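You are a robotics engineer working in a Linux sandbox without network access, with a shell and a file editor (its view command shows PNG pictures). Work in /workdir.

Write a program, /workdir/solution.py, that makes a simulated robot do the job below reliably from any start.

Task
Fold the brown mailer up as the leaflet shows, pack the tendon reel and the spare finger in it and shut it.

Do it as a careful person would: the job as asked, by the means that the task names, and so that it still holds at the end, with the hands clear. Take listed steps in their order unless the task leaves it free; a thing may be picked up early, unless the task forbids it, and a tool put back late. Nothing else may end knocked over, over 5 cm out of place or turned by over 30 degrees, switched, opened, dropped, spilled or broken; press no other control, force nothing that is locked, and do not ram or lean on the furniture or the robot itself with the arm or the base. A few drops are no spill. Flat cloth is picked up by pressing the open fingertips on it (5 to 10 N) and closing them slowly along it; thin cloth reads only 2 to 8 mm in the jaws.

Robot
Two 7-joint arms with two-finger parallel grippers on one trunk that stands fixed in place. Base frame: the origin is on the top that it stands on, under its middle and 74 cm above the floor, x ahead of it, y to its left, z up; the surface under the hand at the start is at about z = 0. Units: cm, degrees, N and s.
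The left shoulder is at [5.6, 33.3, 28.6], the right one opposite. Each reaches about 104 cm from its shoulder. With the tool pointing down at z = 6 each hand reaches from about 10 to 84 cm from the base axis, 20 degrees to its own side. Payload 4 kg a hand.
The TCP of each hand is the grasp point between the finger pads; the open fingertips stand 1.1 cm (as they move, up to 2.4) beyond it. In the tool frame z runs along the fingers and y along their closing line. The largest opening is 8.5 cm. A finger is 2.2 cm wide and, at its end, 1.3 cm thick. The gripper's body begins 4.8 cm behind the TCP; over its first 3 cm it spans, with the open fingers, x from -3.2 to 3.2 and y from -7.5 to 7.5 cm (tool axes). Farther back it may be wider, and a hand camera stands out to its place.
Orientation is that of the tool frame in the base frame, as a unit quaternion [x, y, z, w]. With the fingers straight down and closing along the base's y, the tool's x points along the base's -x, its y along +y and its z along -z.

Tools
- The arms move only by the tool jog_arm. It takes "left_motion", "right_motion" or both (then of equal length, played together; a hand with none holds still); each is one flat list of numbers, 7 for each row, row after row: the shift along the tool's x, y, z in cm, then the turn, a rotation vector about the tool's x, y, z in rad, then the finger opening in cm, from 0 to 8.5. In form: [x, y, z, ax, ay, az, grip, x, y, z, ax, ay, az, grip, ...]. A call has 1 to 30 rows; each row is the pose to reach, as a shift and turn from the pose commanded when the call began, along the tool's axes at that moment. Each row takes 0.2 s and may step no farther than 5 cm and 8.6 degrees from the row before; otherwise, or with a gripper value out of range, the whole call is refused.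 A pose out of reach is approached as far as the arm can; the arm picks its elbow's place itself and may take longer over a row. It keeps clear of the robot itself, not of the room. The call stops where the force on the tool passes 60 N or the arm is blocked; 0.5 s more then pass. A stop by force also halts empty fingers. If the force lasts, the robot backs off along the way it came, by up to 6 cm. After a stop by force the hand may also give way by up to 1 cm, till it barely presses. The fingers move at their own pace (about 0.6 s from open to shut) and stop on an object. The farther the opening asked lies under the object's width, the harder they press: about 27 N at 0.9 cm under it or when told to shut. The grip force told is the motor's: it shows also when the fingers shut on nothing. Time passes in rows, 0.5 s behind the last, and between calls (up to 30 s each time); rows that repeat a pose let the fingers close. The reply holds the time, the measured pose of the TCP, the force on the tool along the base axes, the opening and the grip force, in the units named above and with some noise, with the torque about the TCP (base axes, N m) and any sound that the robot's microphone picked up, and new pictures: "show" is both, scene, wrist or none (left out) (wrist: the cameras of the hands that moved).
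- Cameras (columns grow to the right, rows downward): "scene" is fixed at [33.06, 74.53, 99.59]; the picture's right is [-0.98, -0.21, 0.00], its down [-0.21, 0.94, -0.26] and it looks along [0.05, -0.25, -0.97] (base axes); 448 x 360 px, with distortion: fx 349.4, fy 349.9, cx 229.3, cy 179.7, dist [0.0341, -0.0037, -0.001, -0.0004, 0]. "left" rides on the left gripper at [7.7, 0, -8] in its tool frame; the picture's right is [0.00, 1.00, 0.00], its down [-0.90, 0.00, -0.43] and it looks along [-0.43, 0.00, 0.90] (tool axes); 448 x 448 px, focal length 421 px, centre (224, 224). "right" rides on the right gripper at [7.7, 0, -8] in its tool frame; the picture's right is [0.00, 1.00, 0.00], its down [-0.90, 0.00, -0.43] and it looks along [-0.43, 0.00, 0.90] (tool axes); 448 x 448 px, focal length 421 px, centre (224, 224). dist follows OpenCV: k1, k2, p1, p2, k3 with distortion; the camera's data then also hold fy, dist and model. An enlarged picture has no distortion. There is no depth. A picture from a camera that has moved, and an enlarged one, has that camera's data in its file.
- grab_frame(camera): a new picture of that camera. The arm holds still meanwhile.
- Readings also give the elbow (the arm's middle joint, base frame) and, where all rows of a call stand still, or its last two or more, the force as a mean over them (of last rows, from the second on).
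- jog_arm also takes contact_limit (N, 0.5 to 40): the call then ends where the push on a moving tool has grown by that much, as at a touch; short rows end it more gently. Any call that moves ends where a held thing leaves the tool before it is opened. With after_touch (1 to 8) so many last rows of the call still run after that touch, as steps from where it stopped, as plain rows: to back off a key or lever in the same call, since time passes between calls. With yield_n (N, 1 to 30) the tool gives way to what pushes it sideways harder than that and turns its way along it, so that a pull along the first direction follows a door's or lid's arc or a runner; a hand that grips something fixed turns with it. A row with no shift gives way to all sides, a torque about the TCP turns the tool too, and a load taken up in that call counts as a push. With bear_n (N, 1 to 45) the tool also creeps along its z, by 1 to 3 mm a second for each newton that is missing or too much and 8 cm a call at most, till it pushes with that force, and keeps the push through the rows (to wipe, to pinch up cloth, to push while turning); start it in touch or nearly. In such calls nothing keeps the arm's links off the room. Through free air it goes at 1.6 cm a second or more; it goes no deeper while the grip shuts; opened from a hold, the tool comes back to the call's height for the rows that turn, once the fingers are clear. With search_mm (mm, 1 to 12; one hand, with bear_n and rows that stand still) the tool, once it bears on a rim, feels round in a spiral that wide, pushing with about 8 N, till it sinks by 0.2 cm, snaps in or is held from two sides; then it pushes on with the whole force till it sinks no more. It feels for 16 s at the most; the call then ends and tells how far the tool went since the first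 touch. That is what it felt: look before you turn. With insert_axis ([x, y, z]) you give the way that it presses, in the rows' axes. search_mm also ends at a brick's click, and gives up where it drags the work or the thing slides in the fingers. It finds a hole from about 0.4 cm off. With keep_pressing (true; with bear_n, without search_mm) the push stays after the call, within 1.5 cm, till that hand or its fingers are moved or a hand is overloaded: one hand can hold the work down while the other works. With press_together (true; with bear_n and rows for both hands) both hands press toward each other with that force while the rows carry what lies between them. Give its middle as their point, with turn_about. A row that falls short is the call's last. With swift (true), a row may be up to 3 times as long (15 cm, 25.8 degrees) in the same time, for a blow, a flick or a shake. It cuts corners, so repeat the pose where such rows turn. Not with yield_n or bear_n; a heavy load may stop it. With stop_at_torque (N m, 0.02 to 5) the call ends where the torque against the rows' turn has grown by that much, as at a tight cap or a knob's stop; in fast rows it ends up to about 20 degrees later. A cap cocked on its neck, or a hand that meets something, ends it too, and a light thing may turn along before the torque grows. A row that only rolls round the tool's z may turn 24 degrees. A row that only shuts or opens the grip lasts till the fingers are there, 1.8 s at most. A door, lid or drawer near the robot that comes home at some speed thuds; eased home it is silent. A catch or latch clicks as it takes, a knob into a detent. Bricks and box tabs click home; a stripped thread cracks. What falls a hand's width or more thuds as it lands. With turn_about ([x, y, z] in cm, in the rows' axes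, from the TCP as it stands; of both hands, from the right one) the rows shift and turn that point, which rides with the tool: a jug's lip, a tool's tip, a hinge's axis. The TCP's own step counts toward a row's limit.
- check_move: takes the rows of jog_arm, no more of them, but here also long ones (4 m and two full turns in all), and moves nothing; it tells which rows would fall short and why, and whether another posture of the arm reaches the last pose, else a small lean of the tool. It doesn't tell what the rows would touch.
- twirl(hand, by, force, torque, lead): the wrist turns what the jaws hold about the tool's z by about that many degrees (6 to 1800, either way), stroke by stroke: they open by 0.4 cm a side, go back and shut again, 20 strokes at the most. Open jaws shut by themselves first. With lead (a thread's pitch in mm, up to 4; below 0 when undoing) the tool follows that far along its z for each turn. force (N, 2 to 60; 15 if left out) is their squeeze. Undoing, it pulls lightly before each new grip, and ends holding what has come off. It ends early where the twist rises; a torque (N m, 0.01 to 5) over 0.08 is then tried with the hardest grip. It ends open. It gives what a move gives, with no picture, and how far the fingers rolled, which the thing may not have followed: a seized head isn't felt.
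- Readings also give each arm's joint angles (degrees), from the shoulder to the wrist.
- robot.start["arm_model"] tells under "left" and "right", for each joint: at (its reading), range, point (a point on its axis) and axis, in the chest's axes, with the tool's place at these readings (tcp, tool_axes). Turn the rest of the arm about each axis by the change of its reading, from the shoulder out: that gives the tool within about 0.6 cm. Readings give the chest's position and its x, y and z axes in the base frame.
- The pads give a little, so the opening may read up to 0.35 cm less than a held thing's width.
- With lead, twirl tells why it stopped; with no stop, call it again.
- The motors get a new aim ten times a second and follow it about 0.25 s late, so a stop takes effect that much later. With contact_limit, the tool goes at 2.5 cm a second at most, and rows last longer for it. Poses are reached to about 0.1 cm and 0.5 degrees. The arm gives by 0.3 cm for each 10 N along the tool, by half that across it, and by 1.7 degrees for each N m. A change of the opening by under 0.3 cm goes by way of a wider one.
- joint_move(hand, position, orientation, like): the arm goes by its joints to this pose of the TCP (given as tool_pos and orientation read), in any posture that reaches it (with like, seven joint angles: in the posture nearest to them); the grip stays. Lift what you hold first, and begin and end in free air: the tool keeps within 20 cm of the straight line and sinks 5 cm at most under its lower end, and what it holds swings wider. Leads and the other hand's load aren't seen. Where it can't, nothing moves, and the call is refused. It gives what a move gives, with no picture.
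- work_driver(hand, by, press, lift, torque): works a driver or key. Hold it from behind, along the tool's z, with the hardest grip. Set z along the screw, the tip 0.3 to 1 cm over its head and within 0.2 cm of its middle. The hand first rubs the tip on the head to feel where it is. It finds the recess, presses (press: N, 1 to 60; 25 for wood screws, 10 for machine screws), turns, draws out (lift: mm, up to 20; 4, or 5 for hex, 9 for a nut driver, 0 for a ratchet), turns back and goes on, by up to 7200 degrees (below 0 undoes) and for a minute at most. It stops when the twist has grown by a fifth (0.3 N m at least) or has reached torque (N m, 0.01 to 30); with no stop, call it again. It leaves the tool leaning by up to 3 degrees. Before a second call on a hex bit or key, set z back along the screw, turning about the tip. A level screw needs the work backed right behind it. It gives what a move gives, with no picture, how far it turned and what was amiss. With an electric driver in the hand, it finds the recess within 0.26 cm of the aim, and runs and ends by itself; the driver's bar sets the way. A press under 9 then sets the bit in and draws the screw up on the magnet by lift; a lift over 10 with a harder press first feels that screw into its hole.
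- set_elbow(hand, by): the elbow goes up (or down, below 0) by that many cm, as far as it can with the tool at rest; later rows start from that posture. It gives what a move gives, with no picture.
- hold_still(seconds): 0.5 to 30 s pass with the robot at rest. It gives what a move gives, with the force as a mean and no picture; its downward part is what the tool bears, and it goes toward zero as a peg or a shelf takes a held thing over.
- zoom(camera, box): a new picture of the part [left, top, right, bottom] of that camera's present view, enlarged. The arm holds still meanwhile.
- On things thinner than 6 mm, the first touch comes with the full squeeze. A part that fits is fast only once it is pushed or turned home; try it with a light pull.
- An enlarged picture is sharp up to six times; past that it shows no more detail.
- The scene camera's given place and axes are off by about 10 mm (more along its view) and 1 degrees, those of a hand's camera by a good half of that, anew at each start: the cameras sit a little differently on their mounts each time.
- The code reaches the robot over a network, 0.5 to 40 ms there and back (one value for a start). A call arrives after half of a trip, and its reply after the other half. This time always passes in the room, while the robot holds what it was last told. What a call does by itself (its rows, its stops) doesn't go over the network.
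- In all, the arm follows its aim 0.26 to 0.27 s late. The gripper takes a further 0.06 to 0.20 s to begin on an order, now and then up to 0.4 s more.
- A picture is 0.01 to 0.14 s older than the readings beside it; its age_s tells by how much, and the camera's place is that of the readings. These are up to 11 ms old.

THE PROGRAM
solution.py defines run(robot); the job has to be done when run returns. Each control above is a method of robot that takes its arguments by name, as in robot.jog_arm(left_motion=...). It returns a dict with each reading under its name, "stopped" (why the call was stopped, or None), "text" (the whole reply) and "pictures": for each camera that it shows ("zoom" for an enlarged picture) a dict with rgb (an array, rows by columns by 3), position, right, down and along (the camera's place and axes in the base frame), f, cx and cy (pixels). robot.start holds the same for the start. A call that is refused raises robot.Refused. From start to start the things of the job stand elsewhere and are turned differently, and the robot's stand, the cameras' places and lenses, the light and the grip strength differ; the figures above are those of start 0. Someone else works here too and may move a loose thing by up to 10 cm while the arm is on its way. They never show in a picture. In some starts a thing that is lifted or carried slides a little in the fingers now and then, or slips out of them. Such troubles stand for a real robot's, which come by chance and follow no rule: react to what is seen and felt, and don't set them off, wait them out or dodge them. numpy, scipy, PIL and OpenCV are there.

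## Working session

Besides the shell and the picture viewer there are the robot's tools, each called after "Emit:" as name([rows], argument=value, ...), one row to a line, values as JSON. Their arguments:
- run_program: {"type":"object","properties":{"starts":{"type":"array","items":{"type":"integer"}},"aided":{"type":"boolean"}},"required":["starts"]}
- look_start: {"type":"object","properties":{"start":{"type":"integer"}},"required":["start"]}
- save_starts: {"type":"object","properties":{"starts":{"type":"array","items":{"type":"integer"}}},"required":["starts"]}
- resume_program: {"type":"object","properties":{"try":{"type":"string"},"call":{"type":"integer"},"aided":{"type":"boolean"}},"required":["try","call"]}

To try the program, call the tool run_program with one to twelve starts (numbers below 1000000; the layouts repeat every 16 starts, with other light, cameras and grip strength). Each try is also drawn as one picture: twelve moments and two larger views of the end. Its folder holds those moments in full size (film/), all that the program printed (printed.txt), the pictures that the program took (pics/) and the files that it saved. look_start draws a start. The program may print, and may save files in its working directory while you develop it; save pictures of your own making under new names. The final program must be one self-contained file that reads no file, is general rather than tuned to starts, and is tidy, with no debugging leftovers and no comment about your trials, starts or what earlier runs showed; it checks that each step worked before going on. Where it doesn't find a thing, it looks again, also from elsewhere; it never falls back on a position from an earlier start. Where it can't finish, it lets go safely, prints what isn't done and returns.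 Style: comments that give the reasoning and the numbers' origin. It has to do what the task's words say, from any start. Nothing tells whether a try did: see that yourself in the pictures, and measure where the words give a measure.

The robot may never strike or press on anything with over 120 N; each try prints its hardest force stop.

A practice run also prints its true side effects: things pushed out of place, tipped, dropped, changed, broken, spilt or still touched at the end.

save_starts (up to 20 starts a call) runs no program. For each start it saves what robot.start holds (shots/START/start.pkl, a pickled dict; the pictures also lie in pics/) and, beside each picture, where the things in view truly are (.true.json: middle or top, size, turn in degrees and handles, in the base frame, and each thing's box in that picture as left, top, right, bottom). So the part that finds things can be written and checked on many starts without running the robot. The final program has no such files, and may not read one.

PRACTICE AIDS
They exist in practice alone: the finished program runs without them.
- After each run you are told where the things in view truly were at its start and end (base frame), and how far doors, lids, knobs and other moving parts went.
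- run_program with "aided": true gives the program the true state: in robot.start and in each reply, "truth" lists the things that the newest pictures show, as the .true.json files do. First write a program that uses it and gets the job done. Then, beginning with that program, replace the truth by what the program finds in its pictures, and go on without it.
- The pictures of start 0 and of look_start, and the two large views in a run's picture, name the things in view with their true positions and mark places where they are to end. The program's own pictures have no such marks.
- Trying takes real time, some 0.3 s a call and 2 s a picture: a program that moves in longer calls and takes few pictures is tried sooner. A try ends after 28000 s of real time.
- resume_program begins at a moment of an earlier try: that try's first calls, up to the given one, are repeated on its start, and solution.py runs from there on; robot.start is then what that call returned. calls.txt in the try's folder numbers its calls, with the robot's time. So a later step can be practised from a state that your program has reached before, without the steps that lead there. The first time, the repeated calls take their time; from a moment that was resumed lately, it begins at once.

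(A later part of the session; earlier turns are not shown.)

```bash
cd /workdir; cat runs/066_start3/log.txt | cut -c1-220; echo -------; cat runs/066_start14/log.txt | cut -c1-220; wc -l src/*.py
```

```text
  68s c44 survey [ 27.2  42.3 -98.5] [ 0.1 -0.1  0.5] Table(yaw=-135.0, low=array([-86.5, -26. ]), high=array([35.5, 43.5])) [  57.1    19.4  -128.75] [(array([ 38.38,  62.16, 119.4 ]), array([0.2, 0. , 1.4])), (array([5
  68s c44 == 0 raise the front wall [105s] [ 27.2  42.3 -98.5]
  82s c49   glance1 prior [ 0.1 -0.1  0.5] fit [-0.6 -0.2  1. ] 0.90/0.27 ALARM
  91s c54    stop: stopped in row 4 (right hand): the arm was blocked; the commanded pose is now the measured one
  91s c55    stop: stopped in row 1 (right hand): the held thing left the tool; the commanded pose is now the measured one
  93s c56   hold right base [-1.9  5.   0.7] lean 35 g 6.77
  93s c56   bend left m 2.4 axis [-0.2  0.2  1. ] cam [ 0.  -1.   0.2] tip [ -4.8 -12.2   0.4]
 106s c64   flap slipped
 133s c77    stop: stopped in row 6 (right hand): the held thing left the tool; the commanded pose is now the measured one
 150s c86   find2 prior [-0.1  0.2  0.9] err [ 0.1 -0.1  0. ] 0.99/0.05 fw=71(71) 
 150s c86 == 1 raise the back wall [275s] [ 27.7  43.  -99. ]
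 160s c91   glance3 prior [ 0.1 -0.1  0. ] fit [-0.3  0.1 -1. ] 0.96/0.05 
 170s c97   hold right flap [17.6 -0.   0.4] lean 20 g 7.06
 170s c97   bend left m 2.3 axis [-0.2 -0.2  1. ] cam [ 0.  -1.  -0.2] tip [-3.1 27.7  0.4]
 202s c111    stop: stopped in row 5 (right hand): the held thing left the tool; the commanded pose is now the measured one
 216s c119   find4 prior [0.  0.2 0.2] err [ 0.1 -0.1  0.1] 0.96/0.06 bw=60(59) lid=16(17) 
 216s c119 == 2 set the back wall upright [412s] [ 27.7  43.2 -98.9]
 233s c125   glance5 prior [ 0.1 -0.1  0.1] fit [ 0.1 -0.1 -0.3] 0.80/0.05 
 243s c131   hold right flap [17.6 -0.   0.4] lean 20 g 7.05
 243s c131   bend left m 1.8 axis [-0.   0.3  1. ] cam [1. 0. 0.] tip [-4.  11.4 16.2]
 271s c137    stop: stopped in row 5 (right hand): the held thing left the tool; the commanded pose is now the measured one
 293s c147   find6 prior [0.  0.3 0.1] err [0.1 0.  0.3] 0.97/0.05 fw=79(70) bw=95(94) lid=-44(-43) 
 293s c147 == 3 fold in the left back ear [575s] [ 27.7  43.3 -98.7]
 293s c147   slide 32 [ 27.68  43.3  -98.71] [  27.68   40.3  -238.71]
 326s c149   glance7 prior [0.1 0.  0.3] fit [0.  0.  0.3] 0.98/0.24 
 331s c151   hold left pinch [-4.1 -5.1  3.4] lean 15 g 0.23
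 354s c161   find8 prior [0.1 0.  0.3] err [0.1 0.2 0.4] 0.99/0.05  
 362s c163    stop: stopped in row 10 (right hand): the arm was blocked (upper arm on something outside); the commanded pose is no
 362s c163   TROUBLE the right hand did not get where it was sent (stopped in row 10 (right hand): the arm was blocked (upper arm on something outside); the commanded pose is now the measured one)
 368s c167    stop: stopped in row 3 (right hand): the arm was blocked; the commanded pose is now the measured one
 381s c173   find9 prior [0.1 0.2 0.4] err [0.  0.2 0.3] 0.99/0.06 lbe=-43(-46) 
 381s c173   NOT DONE
 381s c173 PRINT Trying again to fold in the left back ear: the right hand did not get where it was sent (stopped in row 10 (right hand): the arm was blocked (upper arm on something outside); the commanded pose is now th
 389s c175    stop: stopped in row 11 (right hand): the arm was blocked (upper arm on something outside); the commanded pose is no
 389s c175   TROUBLE the right hand did not get where it was sent (stopped in row 11 (right hand): the arm was blocked (upper arm on something outside); the commanded pose is now the measured one)
 396s c179    stop: stopped in row 3 (right hand): the arm was blocked (upper arm on something outside); the commanded pose is now
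 409s c185   find10 prior [0.  0.2 0.3] err [0.  0.2 0.3] 0.99/0.06 lbe=-44(-46) 
 409s c185   NOT DONE
 409s c185 PRINT Trying again to fold in the left back ear: the right hand did not get where it was sent (stopped in row 11 (right hand): the arm was blocked (upper arm on something outside); the commanded pose is now th
 418s c187    stop: stopped in row 11 (right hand): the arm was blocked (upper arm on something outside); the commanded pose is no
 418s c187   TROUBLE the right hand did not get where it was sent (stopped in row 11 (right hand): the arm was blocked (upper arm on something outside); the commanded pose is now the measured one)
 438s c197   find11 prior [0.  0.2 0.3] err [0.  0.2 0.2] 0.99/0.06 lbe=-43(-46) 
 438s c197   NOT DONE
 438s c197 PRINT Trying again to fold in the left back ear: the right hand did not get where it was sent (stopped in row 11 (right hand): the arm was blocked (upper arm on something outside); the commanded pose is now th
 447s c199    stop: stopped in row 17 (right hand): the arm was blocked (upper arm on something outside); the commanded pose is no
 447s c199   TROUBLE the right hand did not get where it was sent (stopped in row 17 (right hand): the arm was blocked (upper arm on something outside); the commanded pose is now the measured one)
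 454s c203    stop: stopped in row 3 (right hand): the arm was blocked (upper arm on something outside); the commanded pose is now
 467s c209   find12 prior [0.  0.2 0.2] err [0.1 0.2 0.3] 0.99/0.06 lbe=-43(-46) 
 467s c209   NOT DONE
 467s c209 PRINT Trying again to fold in the left back ear: the right hand did not get where it was sent (stopped in row 17 (right hand): the arm was blocked (upper arm on something outside); the commanded pose is now th
 476s c211    stop: stopped in row 10 (right hand): the arm was blocked (upper arm on something outside); the commanded pose is no
 476s c211   TROUBLE the right hand did not get where it was sent (stopped in row 10 (right hand): the arm was blocked (upper arm on something outside); the commanded pose is now the measured one)
 493s c220   find13 prior [0.1 0.2 0.3] err [0.  0.2 0.2] 0.98/0.06 lbe=-43(-46) 
 493s c220   NOT DONE
 493s c220 PRINT Trying again to fold in the left back ear: the right hand did not get where it was sent (stopped in row 10 (right hand): the arm was blocked (upper arm on something outside); the commanded pose is now th
 501s c222    stop: stopped in row 10 (right hand): the arm was blocked (upper arm on something outside); the commanded pose is no
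 501s c222   TROUBLE the right hand did not get where it was sent (stopped in row 10 (right hand): the arm was blocked (upper arm on something outside); the commanded pose is now the measured one)
 508s c226    stop: stopped in row 3 (right hand): the arm was blocked (upper arm on something outside); the commanded pose is now
 521s c232   find14 prior [0.  0.2 0.2] err [0.  0.2 0.2] 1.00/0.06 lbe=-43(-46) 
 521s c232   NOT DONE
 521s c232 PRINT Trying again to fold in the left back ear: the right hand did not get where it was sent (stopped in row 10 (right hand): the arm was blocked (upper arm on something outside); the commanded pose is now th
 521s c232 PRINT Giving up: it failed time and again. Not done: fold in the left back ear; fold in the left front ear; fold in the right back ear; fold in the right front ear; raise the right side; roll in and lock the r
 521s c232 end [935s] lwing=0 lbe=-46 liw=0 lwt=0 low=1 lid=-43 bw=89 tf=-0 lfe=-1 riw=0 rwing=0 rwt=-0 rbe=-46 row=0 fw=71 rfe=-1
-------
  74s c45 survey [ 19.05 -20.94  99.1 ] [ 0.1 -0.1  0.1] Table(yaw=90.0, low=array([-61.5, -31. ]), high=array([59., 38.])) [-23.2  -26.3   95.46] [(array([  19.96,  -55.81, -102.09]), array([ 0.2,  0.2, -1.1])), (array(
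  74s c45 == 0 raise the front wall [114s] [ 19.  -20.9  99.1]
 108s c53   glance1 prior [ 0.1 -0.1  0.1] fit [-0.1 -0.1  1.4] 0.94/0.11 
 116s c58   hold left base [3.5 1.9 0.7] lean 35 g 6.56
 116s c58   bend right m 1.5 axis [ 0.2 -0.   1. ] cam [ 0. -1. -0.] tip [  4.8 -12.2   0.2]
 142s c71    stop: stopped in row 4 (left hand): the held thing left the tool; the commanded pose is now the measured one
 161s c80   find2 prior [-0.1  0.  -0.1] err [-0.1  0.2  0.1] 0.94/0.05 fw=70(71) 
 161s c80 == 1 raise the back wall [276s] [ 18.8 -21.1  99.1]
 161s c80   slide 21 [ 18.81 -21.1   99.14] [ 24.81  -9.1  199.14]
 194s c82   glance3 prior [-0.1  0.2  0.1] fit [-0.3  0.1  0.5] 0.98/0.14 
 199s c84   hold left pinch [ 5.5 -5.1  3.4] lean 0 g 0.24
 217s c92   find4 prior [-0.1  0.   0.3] err [0.  0.1 0.5] 0.99/0.05  
 233s c98   glance5 prior [0.  0.1 0.5] fit [ 0.2  0.1 -0.6] 0.79/0.05 
 241s c103   hold left flap [17.6  0.   0.3] lean 20 g 7.31
 241s c103   bend right m 2.3 axis [-0.2 -0.   1. ] cam [ 0. -1.  0.] tip [-3.1 27.8  0.2]
 244s c105   TROUBLE the table was not felt beside the card
 248s c108    stop: stopped in row 5 (left hand): the held thing left the tool; the commanded pose is now the measured one
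 264s c117   find6 prior [0.  0.3 0.6] err [0.  0.  0.6] 0.98/0.06 bw=-1(-0) lid=1(0) 
 264s c117   NOT DONE
 264s c117 PRINT Trying again to raise the back wall: the table was not felt beside the card.
 272s c121   glance7 prior [0.  0.  0.6] fit [ 0.2 -0.2  0.5] 0.91/0.06 
 279s c125   hold left flap [17.6  0.   0.3] lean 20 g 7.32
 279s c125   bend right m 2.3 axis [-0.2 -0.   1. ] cam [ 0. -1.  0.] tip [-3.1 27.8  0.2]
 281s c127   TROUBLE the table was not felt beside the card
 286s c130    stop: stopped in row 5 (left hand): the held thing left the tool; the commanded pose is now the measured one
 304s c139   find8 prior [ 0.   0.2 -0.3] err [-0.1  0.1 -0.2] 1.00/0.05 bw=2(-0) lid=-2(0) 
 304s c139   NOT DONE
 304s c139 PRINT Trying again to raise the back wall: the table was not felt beside the card.
 314s c143   glance9 prior [-0.1  0.1 -0.2] fit [ 0.1 -0.3 -0.3] 0.89/0.06 
 322s c148   hold left flap [17.6  0.   0.3] lean 20 g 7.29
 322s c148   bend right m 2.3 axis [-0.2 -0.   1. ] cam [ 0. -1.  0.] tip [-3.1 27.8  0.2]
 325s c150   TROUBLE the table was not felt beside the card
 330s c153    stop: stopped in row 4 (left hand): the held thing left the tool; the commanded pose is now the measured one
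 348s c163   find10 prior [-0.1  0.3 -0.2] err [0.  0.2 0. ] 1.00/0.05 bw=2(0) lid=-2(0) 
 348s c163   NOT DONE
 348s c163 PRINT Trying again to raise the back wall: the table was not felt beside the card.
 358s c167   glance11 prior [0.  0.2 0. ] fit [ 0.1 -0.3 -0.2] 0.92/0.06 
 366s c172   hold left flap [17.6  0.   0.3] lean 20 g 7.30
 366s c172   bend right m 2.3 axis [-0.2 -0.   1. ] cam [ 0. -1.  0.] tip [-3.1 27.8  0.2]
 369s c174   TROUBLE the table was not felt beside the card
 374s c177    stop: stopped in row 5 (left hand): the held thing left the tool; the commanded pose is now the measured one
 392s c187   find12 prior [0.  0.3 0.5] err [-0.1  0.2  0.1] 1.00/0.05 bw=2(-0) lid=-2(0) 
 392s c187   NOT DONE
 392s c187 PRINT Trying again to raise the back wall: the table was not felt beside the card.
 403s c191   glance13 prior [-0.1  0.2  0.1] fit [ 0.1 -0.2  0. ] 0.91/0.06 
 411s c196   hold left flap [17.6  0.   0.3] lean 20 g 7.30
 411s c196   bend right m 2.3 axis [-0.2 -0.   1. ] cam [ 0. -1.  0.] tip [-3.1 27.8  0.2]
 414s c198   TROUBLE the table was not felt beside the card
 418s c201    stop: stopped in row 4 (left hand): the held thing left the tool; the commanded pose is now the measured one
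 438s c211   find14 prior [0.  0.4 0.1] err [0.  0.2 0.3] 0.99/0.05 bw=3(0) lid=-3(0) 
 438s c211   NOT DONE
 438s c211 PRINT Trying again to raise the back wall: the table was not felt beside the card.
 450s c216   glance15 prior [0.  0.2 0.3] fit [ 0.2 -0.2  0.1] 0.90/0.06 
 458s c221   hold left flap [17.6  0.   0.3] lean 20 g 7.36
 458s c221   bend right m 2.3 axis [-0.2 -0.   1. ] cam [ 0. -1.  0.] tip [-3.1 27.8  0.2]
 461s c223   TROUBLE the table was not felt beside the card
 466s c226    stop: stopped in row 5 (left hand): the held thing left the tool; the commanded pose is now the measured one
 486s c236   find16 prior [-0.1  0.3  0.5] err [-0.1  0.2  0.3] 1.00/0.05 bw=2(0) lid=-2(0) 
 486s c236   NOT DONE
 486s c236 PRINT Trying again to raise the back wall: the table was not felt beside the card.
 486s c236 PRINT Giving up: it failed time and again. Not done: raise the back wall; set the back wall upright; fold in the left back ear; fold in the left front ear; fold in the right back ear; fold in the right front e
 486s c236 end [841s] rfe=-1 fw=71 rwt=-0 row=-0 riw=0 lfe=-1 rbe=0 bw=0 low=-0 liw=0 lwt=-0 rwing=0 lid=0 lbe=0 tf=-0 lwing=0
   291 src/a_core.py
   558 src/b_strokes.py
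   354 src/c_plan.py
   101 src/d_arms.py
   401 src/e_views.py
   216 src/f_looking.py
   435 src/g_job.py
  2356 total
```

```bash
cd /workdir; cat src/g_job.py
```

```text
# ---------------------------------------------------------------------------- holding and sliding the card

class Holding(Looking):
    def __init__(self, robot):
        super().__init__(robot)
        self.folds = {}                   # the angles that the steps so far were meant to leave
        self.anchor = None                # the holder's pose and the site when it first touched
        self.false_alarms = 0

    def moved_meanwhile(self, hands=HANDS):
        """Whether a glance before touching the card called for a proper look, which is then done."""
        if self.false_alarms or not self.card_has_moved(hands):
            self.false_alarms = 0
            return False
        before = self.site
        self.find_card()
        self.false_alarms = norm((self.site - before) * [1, 1, 0.2]) < 1.5
        return True

    def take_hold(self, hand, hold, force):
        arms = self.arms
        pose = placed(self.site, hold.pose)
        if hold.kind in ('pinch', 'lid'):
            astride = backed_off(placed(self.site, hold.hover), -7)
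            if arms.move(hand, [astride], contact_limit=5):
                raise Trouble('a finger met the edge that it was to pass')
            arms.move(hand, [pose._replace(grip=3.5)] + [pose] * 5)
            self.anchor, self.held = (pose, self.site), (hand, hold)
            if not 0.08 < arms.pose(hand).grip < 0.7:
                raise Trouble('the jaws did not shut on the card')
            if hold.kind == 'pinch':
                self.seen = {**self.seen, 'front wall': 90}
        else:
            arms.move(hand, [pose._replace(p=pose.p + Z * 0.7)], stride=1.5)
            if not arms.touch(hand, -1.3 * Z, 2.5):
                raise Trouble('nothing to hold down where the card should be')
            self.anchor, self.held = (arms.pose(hand), self.site), (hand, hold)
            arms.keep_pressing(hand, force)
            self.even_out(hand, force)
        self.follow_holder()

    def even_out(self, hand, force):
        """The arm twists under load: share the push between both tips and take out any drag."""
        arms = self.arms
        for _ in range(3):
            pose, push, aim = arms.pose(hand), arms.force(hand), arms.aim[hand]
            tip = pose.p + pose.R[:, 2] * tip_z(pose.grip)
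            axis = unit(np.cross(pose.R[:, 1], Z))
            torque = (arms.torque(hand) - np.cross(tip - pose.p, push)) @ axis
            if abs(torque) < 0.8 * force and norm(push[:2]) < 0.15 * force:
                break
            turn = rot(axis, torque * 0.02)                       # the wrist gives 0.017 degrees per N cm
            evened = Pose(tip + turn @ (aim.p - tip) + push * [1, 1, 0] / 35, turn @ aim.R, aim.grip)
            arms.keep_pressing(hand, force, evened)

    def follow_holder(self):
        """The card goes with the fingers that hold it, which give a little under load."""
        (then, site), now = self.anchor, self.arms.pose(self.held[0])
        turn = wrap(heading(now.R @ then.R.T @ X))
        tips = [pose.p + pose.R[:, 2] * tip_z(now.grip) for pose in (then, now)]
        centre = tips[1] + rot(Z, turn) @ (site * [1, 1, 0] - tips[0])
        self.site = np.array([*centre[:2], site[2] + turn])

    def let_go(self):
        if not self.held:
            return
        arms, (hand, hold) = self.arms, self.held
        arms.settle(hand)
        if hold.kind in ('pinch', 'lid'):
            arms.move(hand, [arms.aim[hand]._replace(grip=3.5)] * 3 + [backed_off(placed(self.site, hold.hover), -7)] * 2)
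            if hold.kind == 'pinch' and not any(f'{side} outer wall' in self.folds for side in SIGN):
                self.seen = {**self.seen, 'front wall': 78}       # it springs back until a side holds it
        else:
            arms.bear(hand, [arms.aim[hand]] * 6, 2.5)            # ease off first, or the card is flicked along
            self.follow_holder()
            arms.shift(hand, Z * 1.5, stride=0.5)
        self.held = None
        arms.move(hand, [placed(self.site, hold.hover)], stride=2)

    def slide(self, route):
        """Draw the card along these sites, taking a new hold wherever the last one runs out."""
        arms, dots, k = self.arms, raised_dots(self.folds), 0
        unheld = raised_dots(self.folds, set(PANELS) - {'front wall'})
        pinched = 'front wall' in self.folds
        holds = [hold for hold in HOLDS if hold.kind in (('pinch',) if pinched else ('base', 'flap'))
                 and min(hand_gap(hold.pose._replace(grip=hold.hover.grip), dots, slice(2, None)),
                         hand_gap(hold.pose, unheld), hand_gap(hold.hover, dots)) > 0.4]
        poses = placed(route[:, None], stacked([hold.pose for hold in holds]))
        support = 9 if pinched else self.room.table.depth(poses.p + poses.R[..., 2] * 2) - 4.5
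        margin = {hand: np.minimum(comfort(self.room, hand, poses), support) for hand in HANDS}
        while k < len(route) - 1:
            options = []
            for hand in HANDS:
                least = np.minimum.accumulate(margin[hand][k:])
                options += [(run - 1, min(least[run - 1, j], 3) - holds[j].pose.R[2, 2] * 4, hand, j)
                            for j, run in enumerate((least > 0.3).sum(0)) if run > 1]
            if not options:
                raise Trouble('no hand can slide the card any further')
            run, _, hand, j = max(options)
            self.let_go()
            way = Pose(poses.p[k:k + run + 1, j], poses.R[k:k + run + 1, j], OPEN)
            if not self.travel(hand, placed(self.site, holds[j].hover), then=way):
                raise Trouble('no free way to the card')
            if k == 0 and self.moved_meanwhile([hand]):
                raise Trouble('the card has been moved')
            self.take_hold(hand, holds[j], 8)
            # Aim at the planned sites, whatever the hold has done to the card.
            aim = arms.aim[hand]
            grasp = Pose(to_local(self.site, aim.p), rot(Z, -self.site[2]) @ aim.R, aim.grip)
            rows = [placed(site, grasp) for site in route[k + 1:k + run + 1]]
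            if pinched:
                arms.move(hand, [row._replace(p=row.p + Z * 0.1) for row in rows] + rows[-1:])
            else:
                arms.bear(hand, [aim._replace(p=row.p) for row in rows], 8, stride=0.5)
            self.follow_holder()
            self.let_go()
            k += run


# ---------------------------------------------------------------------------- bending

class Bending(Holding):
    def press_edge(self, hand, beside, out, push):
        """Slide a fingertip along the table until it presses on the card's edge.

        The card is 2.4 mm thick and the arm finds its aim to 1 mm, so the tip's height is set by
        force: it bears lightly on the table, where the arm gives 1 cm for 33 N.
        """
        arms = self.arms
        arms.move(hand, [beside._replace(p=beside.p + Z * 0.6)], stride=1.5)
        if not arms.touch(hand, -1.0 * Z, 2.5):
            raise Trouble('the table was not felt beside the card')
        table = arms.pose(hand).p[2]
        lightly = min(0.5 * push, 4)
        arms.shift(hand, Z * (arms.force(hand)[2] - lightly) / 33)
        arms.shift(hand, -out * 0.8, stride=0.4)
        for attempt in range(6):
            force, above = arms.force(hand), arms.pose(hand).p[2] - table
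            if above > CARD / 2:
                return False
            # More than this, and the push might all be the table's friction.
            if attempt and 0.8 < force[2] < push and force @ out > max(0.6 * force[2] + 0.3 * push, 0.7 * push):
                return True
            rise = (force[2] - lightly) / 33 - max(above, 0) * (force[2] < 0.8)
            arms.bear(hand, [arms.aim[hand]._replace(p=arms.aim[hand].p + Z * rise)] * 10, push, -out)
        return True

    def start_flap(self, hand, lift, beside):
        """Lift a flat flap by its edge until it stays a little above the table.

        Returns where the tool met the edge, or None if the edge slipped off.
        """
        arms, turn = self.arms, rot(Z, self.site[2])
        out = turn @ lift.out
        pressing = self.press_edge(hand, beside, out, lift.push)
        felt, edge, carried = arms.pose(hand), arms.aim[hand], False
        if pressing:
            give = lift.push / 22                                 # arm and card give 1 cm for 22 N
            arc = [edge._replace(p=edge.p + out * give + turn @ swung(
                       lift, {name: share * angle for name, angle in lift.top.items()}, give))
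                   for share in np.r_[np.arange(0.04, 0.6, 0.05), 0.7, 0.85, 1, 1, 1]]
            if lift.panel != 'tuck flap':
                arms.bear(hand, arc, lift.push, -out)
            else:                                                 # a constant push would buckle the lid
                arms.move(hand, arc)
            carried = norm(arms.force(hand)) > 2
            arms.move(hand, [*arc[-4:-8:-1], arc[-7]._replace(p=arc[-7].p + out * (give + 2.2))])
        arms.move(hand, [beside._replace(p=felt.p + out * 1.8 + Z * 0.7)])
        arms.settle(hand)
        return felt.p if carried else None

    def wall_path(self, step, hand, path):
        """Start a wall that lies flat, and return the rest of its stroke from where the edge is felt."""
        arms, lift = self.arms, LIFTS[step.subject]
        if sum(self.seen.get(name, 0) for name in step.touched) > 25:
            return path[4:]
        for _ in range(4):
            felt = self.start_flap(hand, lift, path[1])
            if felt is not None:
                break
        else:
            raise Trouble('the edge kept slipping off the finger')
        # Take the edge anew, now well up on the finger.
        out, offset = rot(Z, self.site[2]) @ lift.out, felt - path[2].p
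        path[7] = path[7]._replace(p=path[7].p + out * 0.3)
        arms.move(hand, shifted(path[4:8], offset), stride=2.5)
        arms.bear(hand, [arms.aim[hand]] * 9, 0.7 * lift.push, -out)
        return shifted(path[8:], offset + out * ((arms.aim[hand].p - path[7].p - offset) @ out + 0.3))

    def raise_side(self, step, hand, path):
        """The holder tilts the card about the far side's crease meanwhile."""
        arms, holder = self.arms, OTHER[hand]
        out, level = rot(Z, self.site[2]) @ X * SIGN[step.subject], arms.aim[holder]
        tilt = self.site * [1, 1, 0] - out * HALF_X, rot(np.cross(out, Z), SIDE_TILT)
        path, offset = [swivelled(pose, *tilt) for pose in path], 0
        arms.move(holder, [swivelled(level, *tilt)] * 2, swing=1)
        arms.move(hand, [path[1]], stride=1.5)
        if side_point(step.subject, self.seen)[1] < 1.2:          # still flat: feel for its edge
            arms.bear(hand, [arms.aim[hand]] * 12, 3.5, -out)
            offset = out * np.clip((arms.aim[hand].p - path[2].p) @ out + 0.2, -1, 1)
        stopped = arms.move(hand, shifted(path[3:], offset))
        arms.move(holder, [level] * 2, swing=1)
        return stopped

    def bend(self, step, plan):
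        arms, hand = self.arms, plan.worker
        path = [placed(self.site, pose) for pose in plan.stroke]
        if step.kind == 'side':
            stopped = self.raise_side(step, hand, path)
        elif step.kind == 'wall':
            stopped = arms.move(hand, self.wall_path(step, hand, path))
        elif arms.move(hand, [path[1]], contact_limit=5):
            raise Trouble('a finger met the card too early')
        elif step.kind == 'upright':
            # Near 150 degrees the ears come up against the sides; from there on it takes force and time.
            lowest = np.argmin([pose.p[2] for pose in path])
            arms.move(hand, path[2:lowest])
            arms.bear(hand, [arms.aim[hand]] * 60, 35)
            stopped = arms.move(hand, path[lowest:])
        else:
            stopped = arms.move(hand, path[2:])
        self.seen = {**self.seen, **{name: angle for name, angle in step.after.items() if angle != step.before.get(name)}}
        if self.held:
            self.follow_holder()
        if stopped:
            raise Trouble(stopped)


# ---------------------------------------------------------------------------- packing

class Packing(Bending):
    def __init__(self, robot):
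        super().__init__(robot)
        self.carried = None               # (item, hand, the pose that it was picked up in)
        self.left_at = None               # where an item last left the jaws

    def picks(self, item, hand, stroke):
        """(margin, pose, its turn from the stroke's) of the best way to pick an item up for a stroke."""
        site, pose = self.lying[item], stroke[-1]
        sites = site + np.outer(item.yaws, Z)
        poses = placed(sites, Pose(pose.p - (*item.place, OVER_FLOOR), pose.R, np.full(len(sites), min(pose.grip + 3.2, OPEN))))
        self.note(item, None)
        margin = np.minimum(comfort(self.room, hand, poses), comfort(self.room, hand, poses._replace(p=poses.p + Z * 9))) + 0.7
        self.note(item, site)
        goal = polar(hand, placed(self.site, pose))[5]
        best = np.argmax([min(least, 2.5) - abs(polar(hand, picked(poses, k))[5] - goal) / 200 for k, least in enumerate(margin)])
        return margin[best], picked(poses, best)

    def is_holding(self, item, hand):
        return abs(self.arms.pose(hand).grip - item.size[1]) < 0.65

    def pick(self, item, hand, stroke):
        """Look once more from just above, since the item may have been moved; then take it and lift it."""
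        arms = self.arms
        for _ in range(5):
            before, (margin, pose) = self.lying[item], self.picks(item, hand, stroke)
            if margin < 0 or not self.travel(hand, pose._replace(p=pose.p + Z * 9), then=stacked([pose])):
                raise Trouble(f'the {hand} hand cannot get at the {item.name}')
            site, match = find_item([self.view(hand)], item, self.room.table, before)
            self.note(item, site) if match > 0.7 else self.locate(item)
            pose = self.picks(item, hand, stroke)[1]
            if norm(pose.p + Z * 9 - arms.pose(hand).p) < 2 and norm(rotvec(pose.R.T @ arms.pose(hand).R)) < 0.2:
                break
        else:
            raise Trouble(f'the {item.name} keeps being moved')
        arms.move(hand, shifted([pose], Z * 9) + shifted([pose], Z * 3))
        if arms.move(hand, [pose], contact_limit=4):
            raise Trouble(f'a finger came down on the {item.name}')
        arms.grip(hand, item.size[1] - SQUEEZE)
        if not self.is_holding(item, hand):
            raise Trouble(f'the jaws missed the {item.name}')
        half = np.array(item.size) / 2
        balls = to_world(self.lying[item], np.linspace(half[1] - half[0], half[0] - half[1], 5)[:, None] * X + half[2] * Z)
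        arms.loads[hand] = np.column_stack([(balls - pose.p) @ pose.R, np.full(5, half[1] + 0.4)])
        self.carried = item, hand, arms.aim[hand]
        self.note(item, None)
        if arms.shift(hand, Z * 4, stride=1) or not self.is_holding(item, hand):
            raise Trouble(f'the {item.name} slipped out')

    def set_down(self, pose):
        """Lower what is carried to a pose, then on until it or the hand touches, and let go."""
        arms, (item, hand, _) = self.arms, self.carried
        if arms.move(hand, [pose._replace(grip=item.size[1] - SQUEEZE)], contact_limit=4) and arms.pose(hand).p[2] > pose.p[2] + 1.2:
            arms.shift(hand, Z * 3)
            raise Trouble(f'the {item.name} met something on its way down')
        if not self.is_holding(item, hand):
            raise Trouble(f'the {item.name} slipped out')
        arms.touch(hand, Z * (pose.p[2] - OVER_FLOOR - 0.2 - arms.pose(hand).p[2]), 1.5)
        arms.loads, self.carried, self.left_at = {}, None, arms.pose(hand).p
        arms.shift(hand, Z * 0.1)
        arms.grip(hand, item.size[1] + 0.8)
        arms.shift(hand, Z * 10, stride=2)

    def pack(self, step, plan):
        item, hand = step.subject, plan.worker
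        self.pick(item, hand, plan.stroke)
        for _ in range(3):
            path = [placed(self.site, pose._replace(grip=item.size[1] - SQUEEZE)) for pose in plan.stroke]
            if not self.travel(hand, path[0], then=stacked(path)):
                raise Trouble('no free way to the box')
            if not self.moved_meanwhile([hand]):
                break
        self.set_down(path[-1])

    def is_packed(self, item):
        """Look into the box.  If the item is not there, it is looked for on the table."""
        views = []
        for _ in range(2):
            spot = to_world(self.site, (*item.place, 1.7))
            views += self.look_at(spot, 30, unlike=views, worth=lambda camera: 300 * in_sight(
                camera, self.site, self.seen, ring(2.5, 1.7) + (*item.place, 0)).mean())
            site, match = find_item(views[-1:], item, None, spot) if views else (spot, 0)
            if match > 0.55 and (abs(to_local(self.site, site * [1, 1, 0]))[:2] < (HALF_X - 2, HALF_Y - 0.5)).all():
                return True
        return False


# ---------------------------------------------------------------------------- the job

class Job(Packing):
    def choose(self, steps):
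        """The ways to do the first of these steps, after sliding the card if it has none where it lies."""
        step = steps[0]
        if step.kind != 'pack':                                   # until then the items are in the way of some sites
            steps = list(itertools.takewhile(lambda later: later.kind != 'pack', steps))
        for later in steps:
            if later.kind == 'pack':
                later.limit = {hand: np.array([min(self.picks(later.subject, hand, stroke)[0] * 3, 3) for stroke in later.prepare().strokes])
                               for hand in HANDS}
        plan = next(plans(self.room, step, self.site, self.held), None)
        if plan is None or plan.margin < (0.8 if self.folds else 0.2):
            self.let_go()
            slides = Slides(self.room, self.site, self.folds)
            cell = better_site(self.room, slides, steps, 0.9)
            if cell is None and plan is None:
                cell = better_site(self.room, slides, steps[:1], 0.25)
            if cell is not None and slides.cost[cell] > 0:
                self.slide(slides.route(cell))
                self.find_card()
        return list(itertools.islice(plans(self.room, step, self.site, self.held), 0, 24, 6))

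    def get_ready(self, plan):
        """Bring both hands to the start of a plan, if there is a way, without a new hold being taken yet."""
        holder, start = OTHER[plan.worker], placed(self.site, plan.stroke[0])
        if self.held and self.held[0] == holder and self.held[1] is plan.hold and self.try_flights([(plan.worker, start)]):
            return True
        self.let_go()
        if plan.hold is None:
            return self.travel(plan.worker, start, then=placed(self.site, stacked(some(plan.stroke, 9))))
        return self.meet({plan.worker: start, holder: placed(self.site, plan.hold.hover)})

    def attempt(self, steps):
        """One try at the first of these steps.  Returns whether the hands got as far as doing it."""
        step, options = steps[0], self.choose(steps)
        if not options:
            raise Trouble('no place where the hands can do it')
        if step.kind == 'pack':
            self.let_go()
            self.pack(step, options[0])
            return True
        plan = next(filter(self.get_ready, options), None)
        if plan is None:
            raise Trouble('no free way to the card')
        if not self.held and self.moved_meanwhile(HANDS if plan.hold else [plan.worker]):
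            return False
        if plan.hold and not self.held:
            self.take_hold(OTHER[plan.worker], plan.hold, 25 if plan.hold.kind == 'rim' else 36)
        self.bend(step, plan)
        return True

    def worked(self, step, clicked):
        """Look at what a try has done."""
        if step.kind == 'pack':
            if step.subject not in self.lying and self.is_packed(step.subject):
                return True
            self.find_card()
            self.locate(step.subject, self.lying.get(step.subject, self.left_at))
            return False
        if self.held and self.held[1].kind != 'pinch':            # that one serves for many steps, and hides little
            self.let_go()
        self.find_card(list(step.goal))
        return all(self.seen.get(name, 0) >= least for name, least in step.goal.items()) and (clicked or step.kind != 'roll')

    def back_off(self):
        """After a mishap: put down what is carried and take both hands off the card."""
        arms = self.arms
        for hand in HANDS:
            arms.settle(hand, True)
        if self.carried:
            item, hand, taken = self.carried
            self.left_at = arms.pose(hand).p
            if self.is_holding(item, hand) and self.travel(hand, taken._replace(p=taken.p + Z * 6)):
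                self.set_down(taken._replace(p=taken.p + Z * OVER_FLOOR))
                self.note(item, self.left_at * [1, 1, 0])
            arms.loads, self.carried = {}, None
        for hand in HANDS:
            if arms.pose(hand).p[2] < 24 and not (self.held and self.held[0] == hand):
                arms.grip(hand, min(arms.pose(hand).grip + 2, OPEN))
                arms.move(hand, [backed_off(arms.aim[hand], 7)], stride=1.5)
        self.let_go()

    def do(self, steps):
        """Try the first of these steps until it is seen to have worked."""
        step, clicks = steps[0], self.arms.clicks
        for _ in range(6):
            try:
                if not self.attempt(steps):
                    continue
                why = 'it did not stay'
            except Trouble as trouble:
                why = str(trouble)
                self.back_off()
            if self.worked(step, self.arms.clicks > clicks):
                self.folds = step.after
                return
            print(f'Trying again to {step.title}: {why}.')
        raise Trouble('it failed time and again')


def run(robot):
    job, steps = Job(robot), leaflet_steps()
    try:
        job.survey()
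        while steps:
            job.do(steps)
            steps.pop(0)
        job.rise()
        print('The mailer is folded, packed and shut.')
    except Trouble as trouble:
        print(f'Giving up: {trouble}. Not done:', '; '.join(step.title for step in steps) or 'taking the hands away')
        with contextlib.suppress(Trouble):
            job.back_off()
            job.rise()
```

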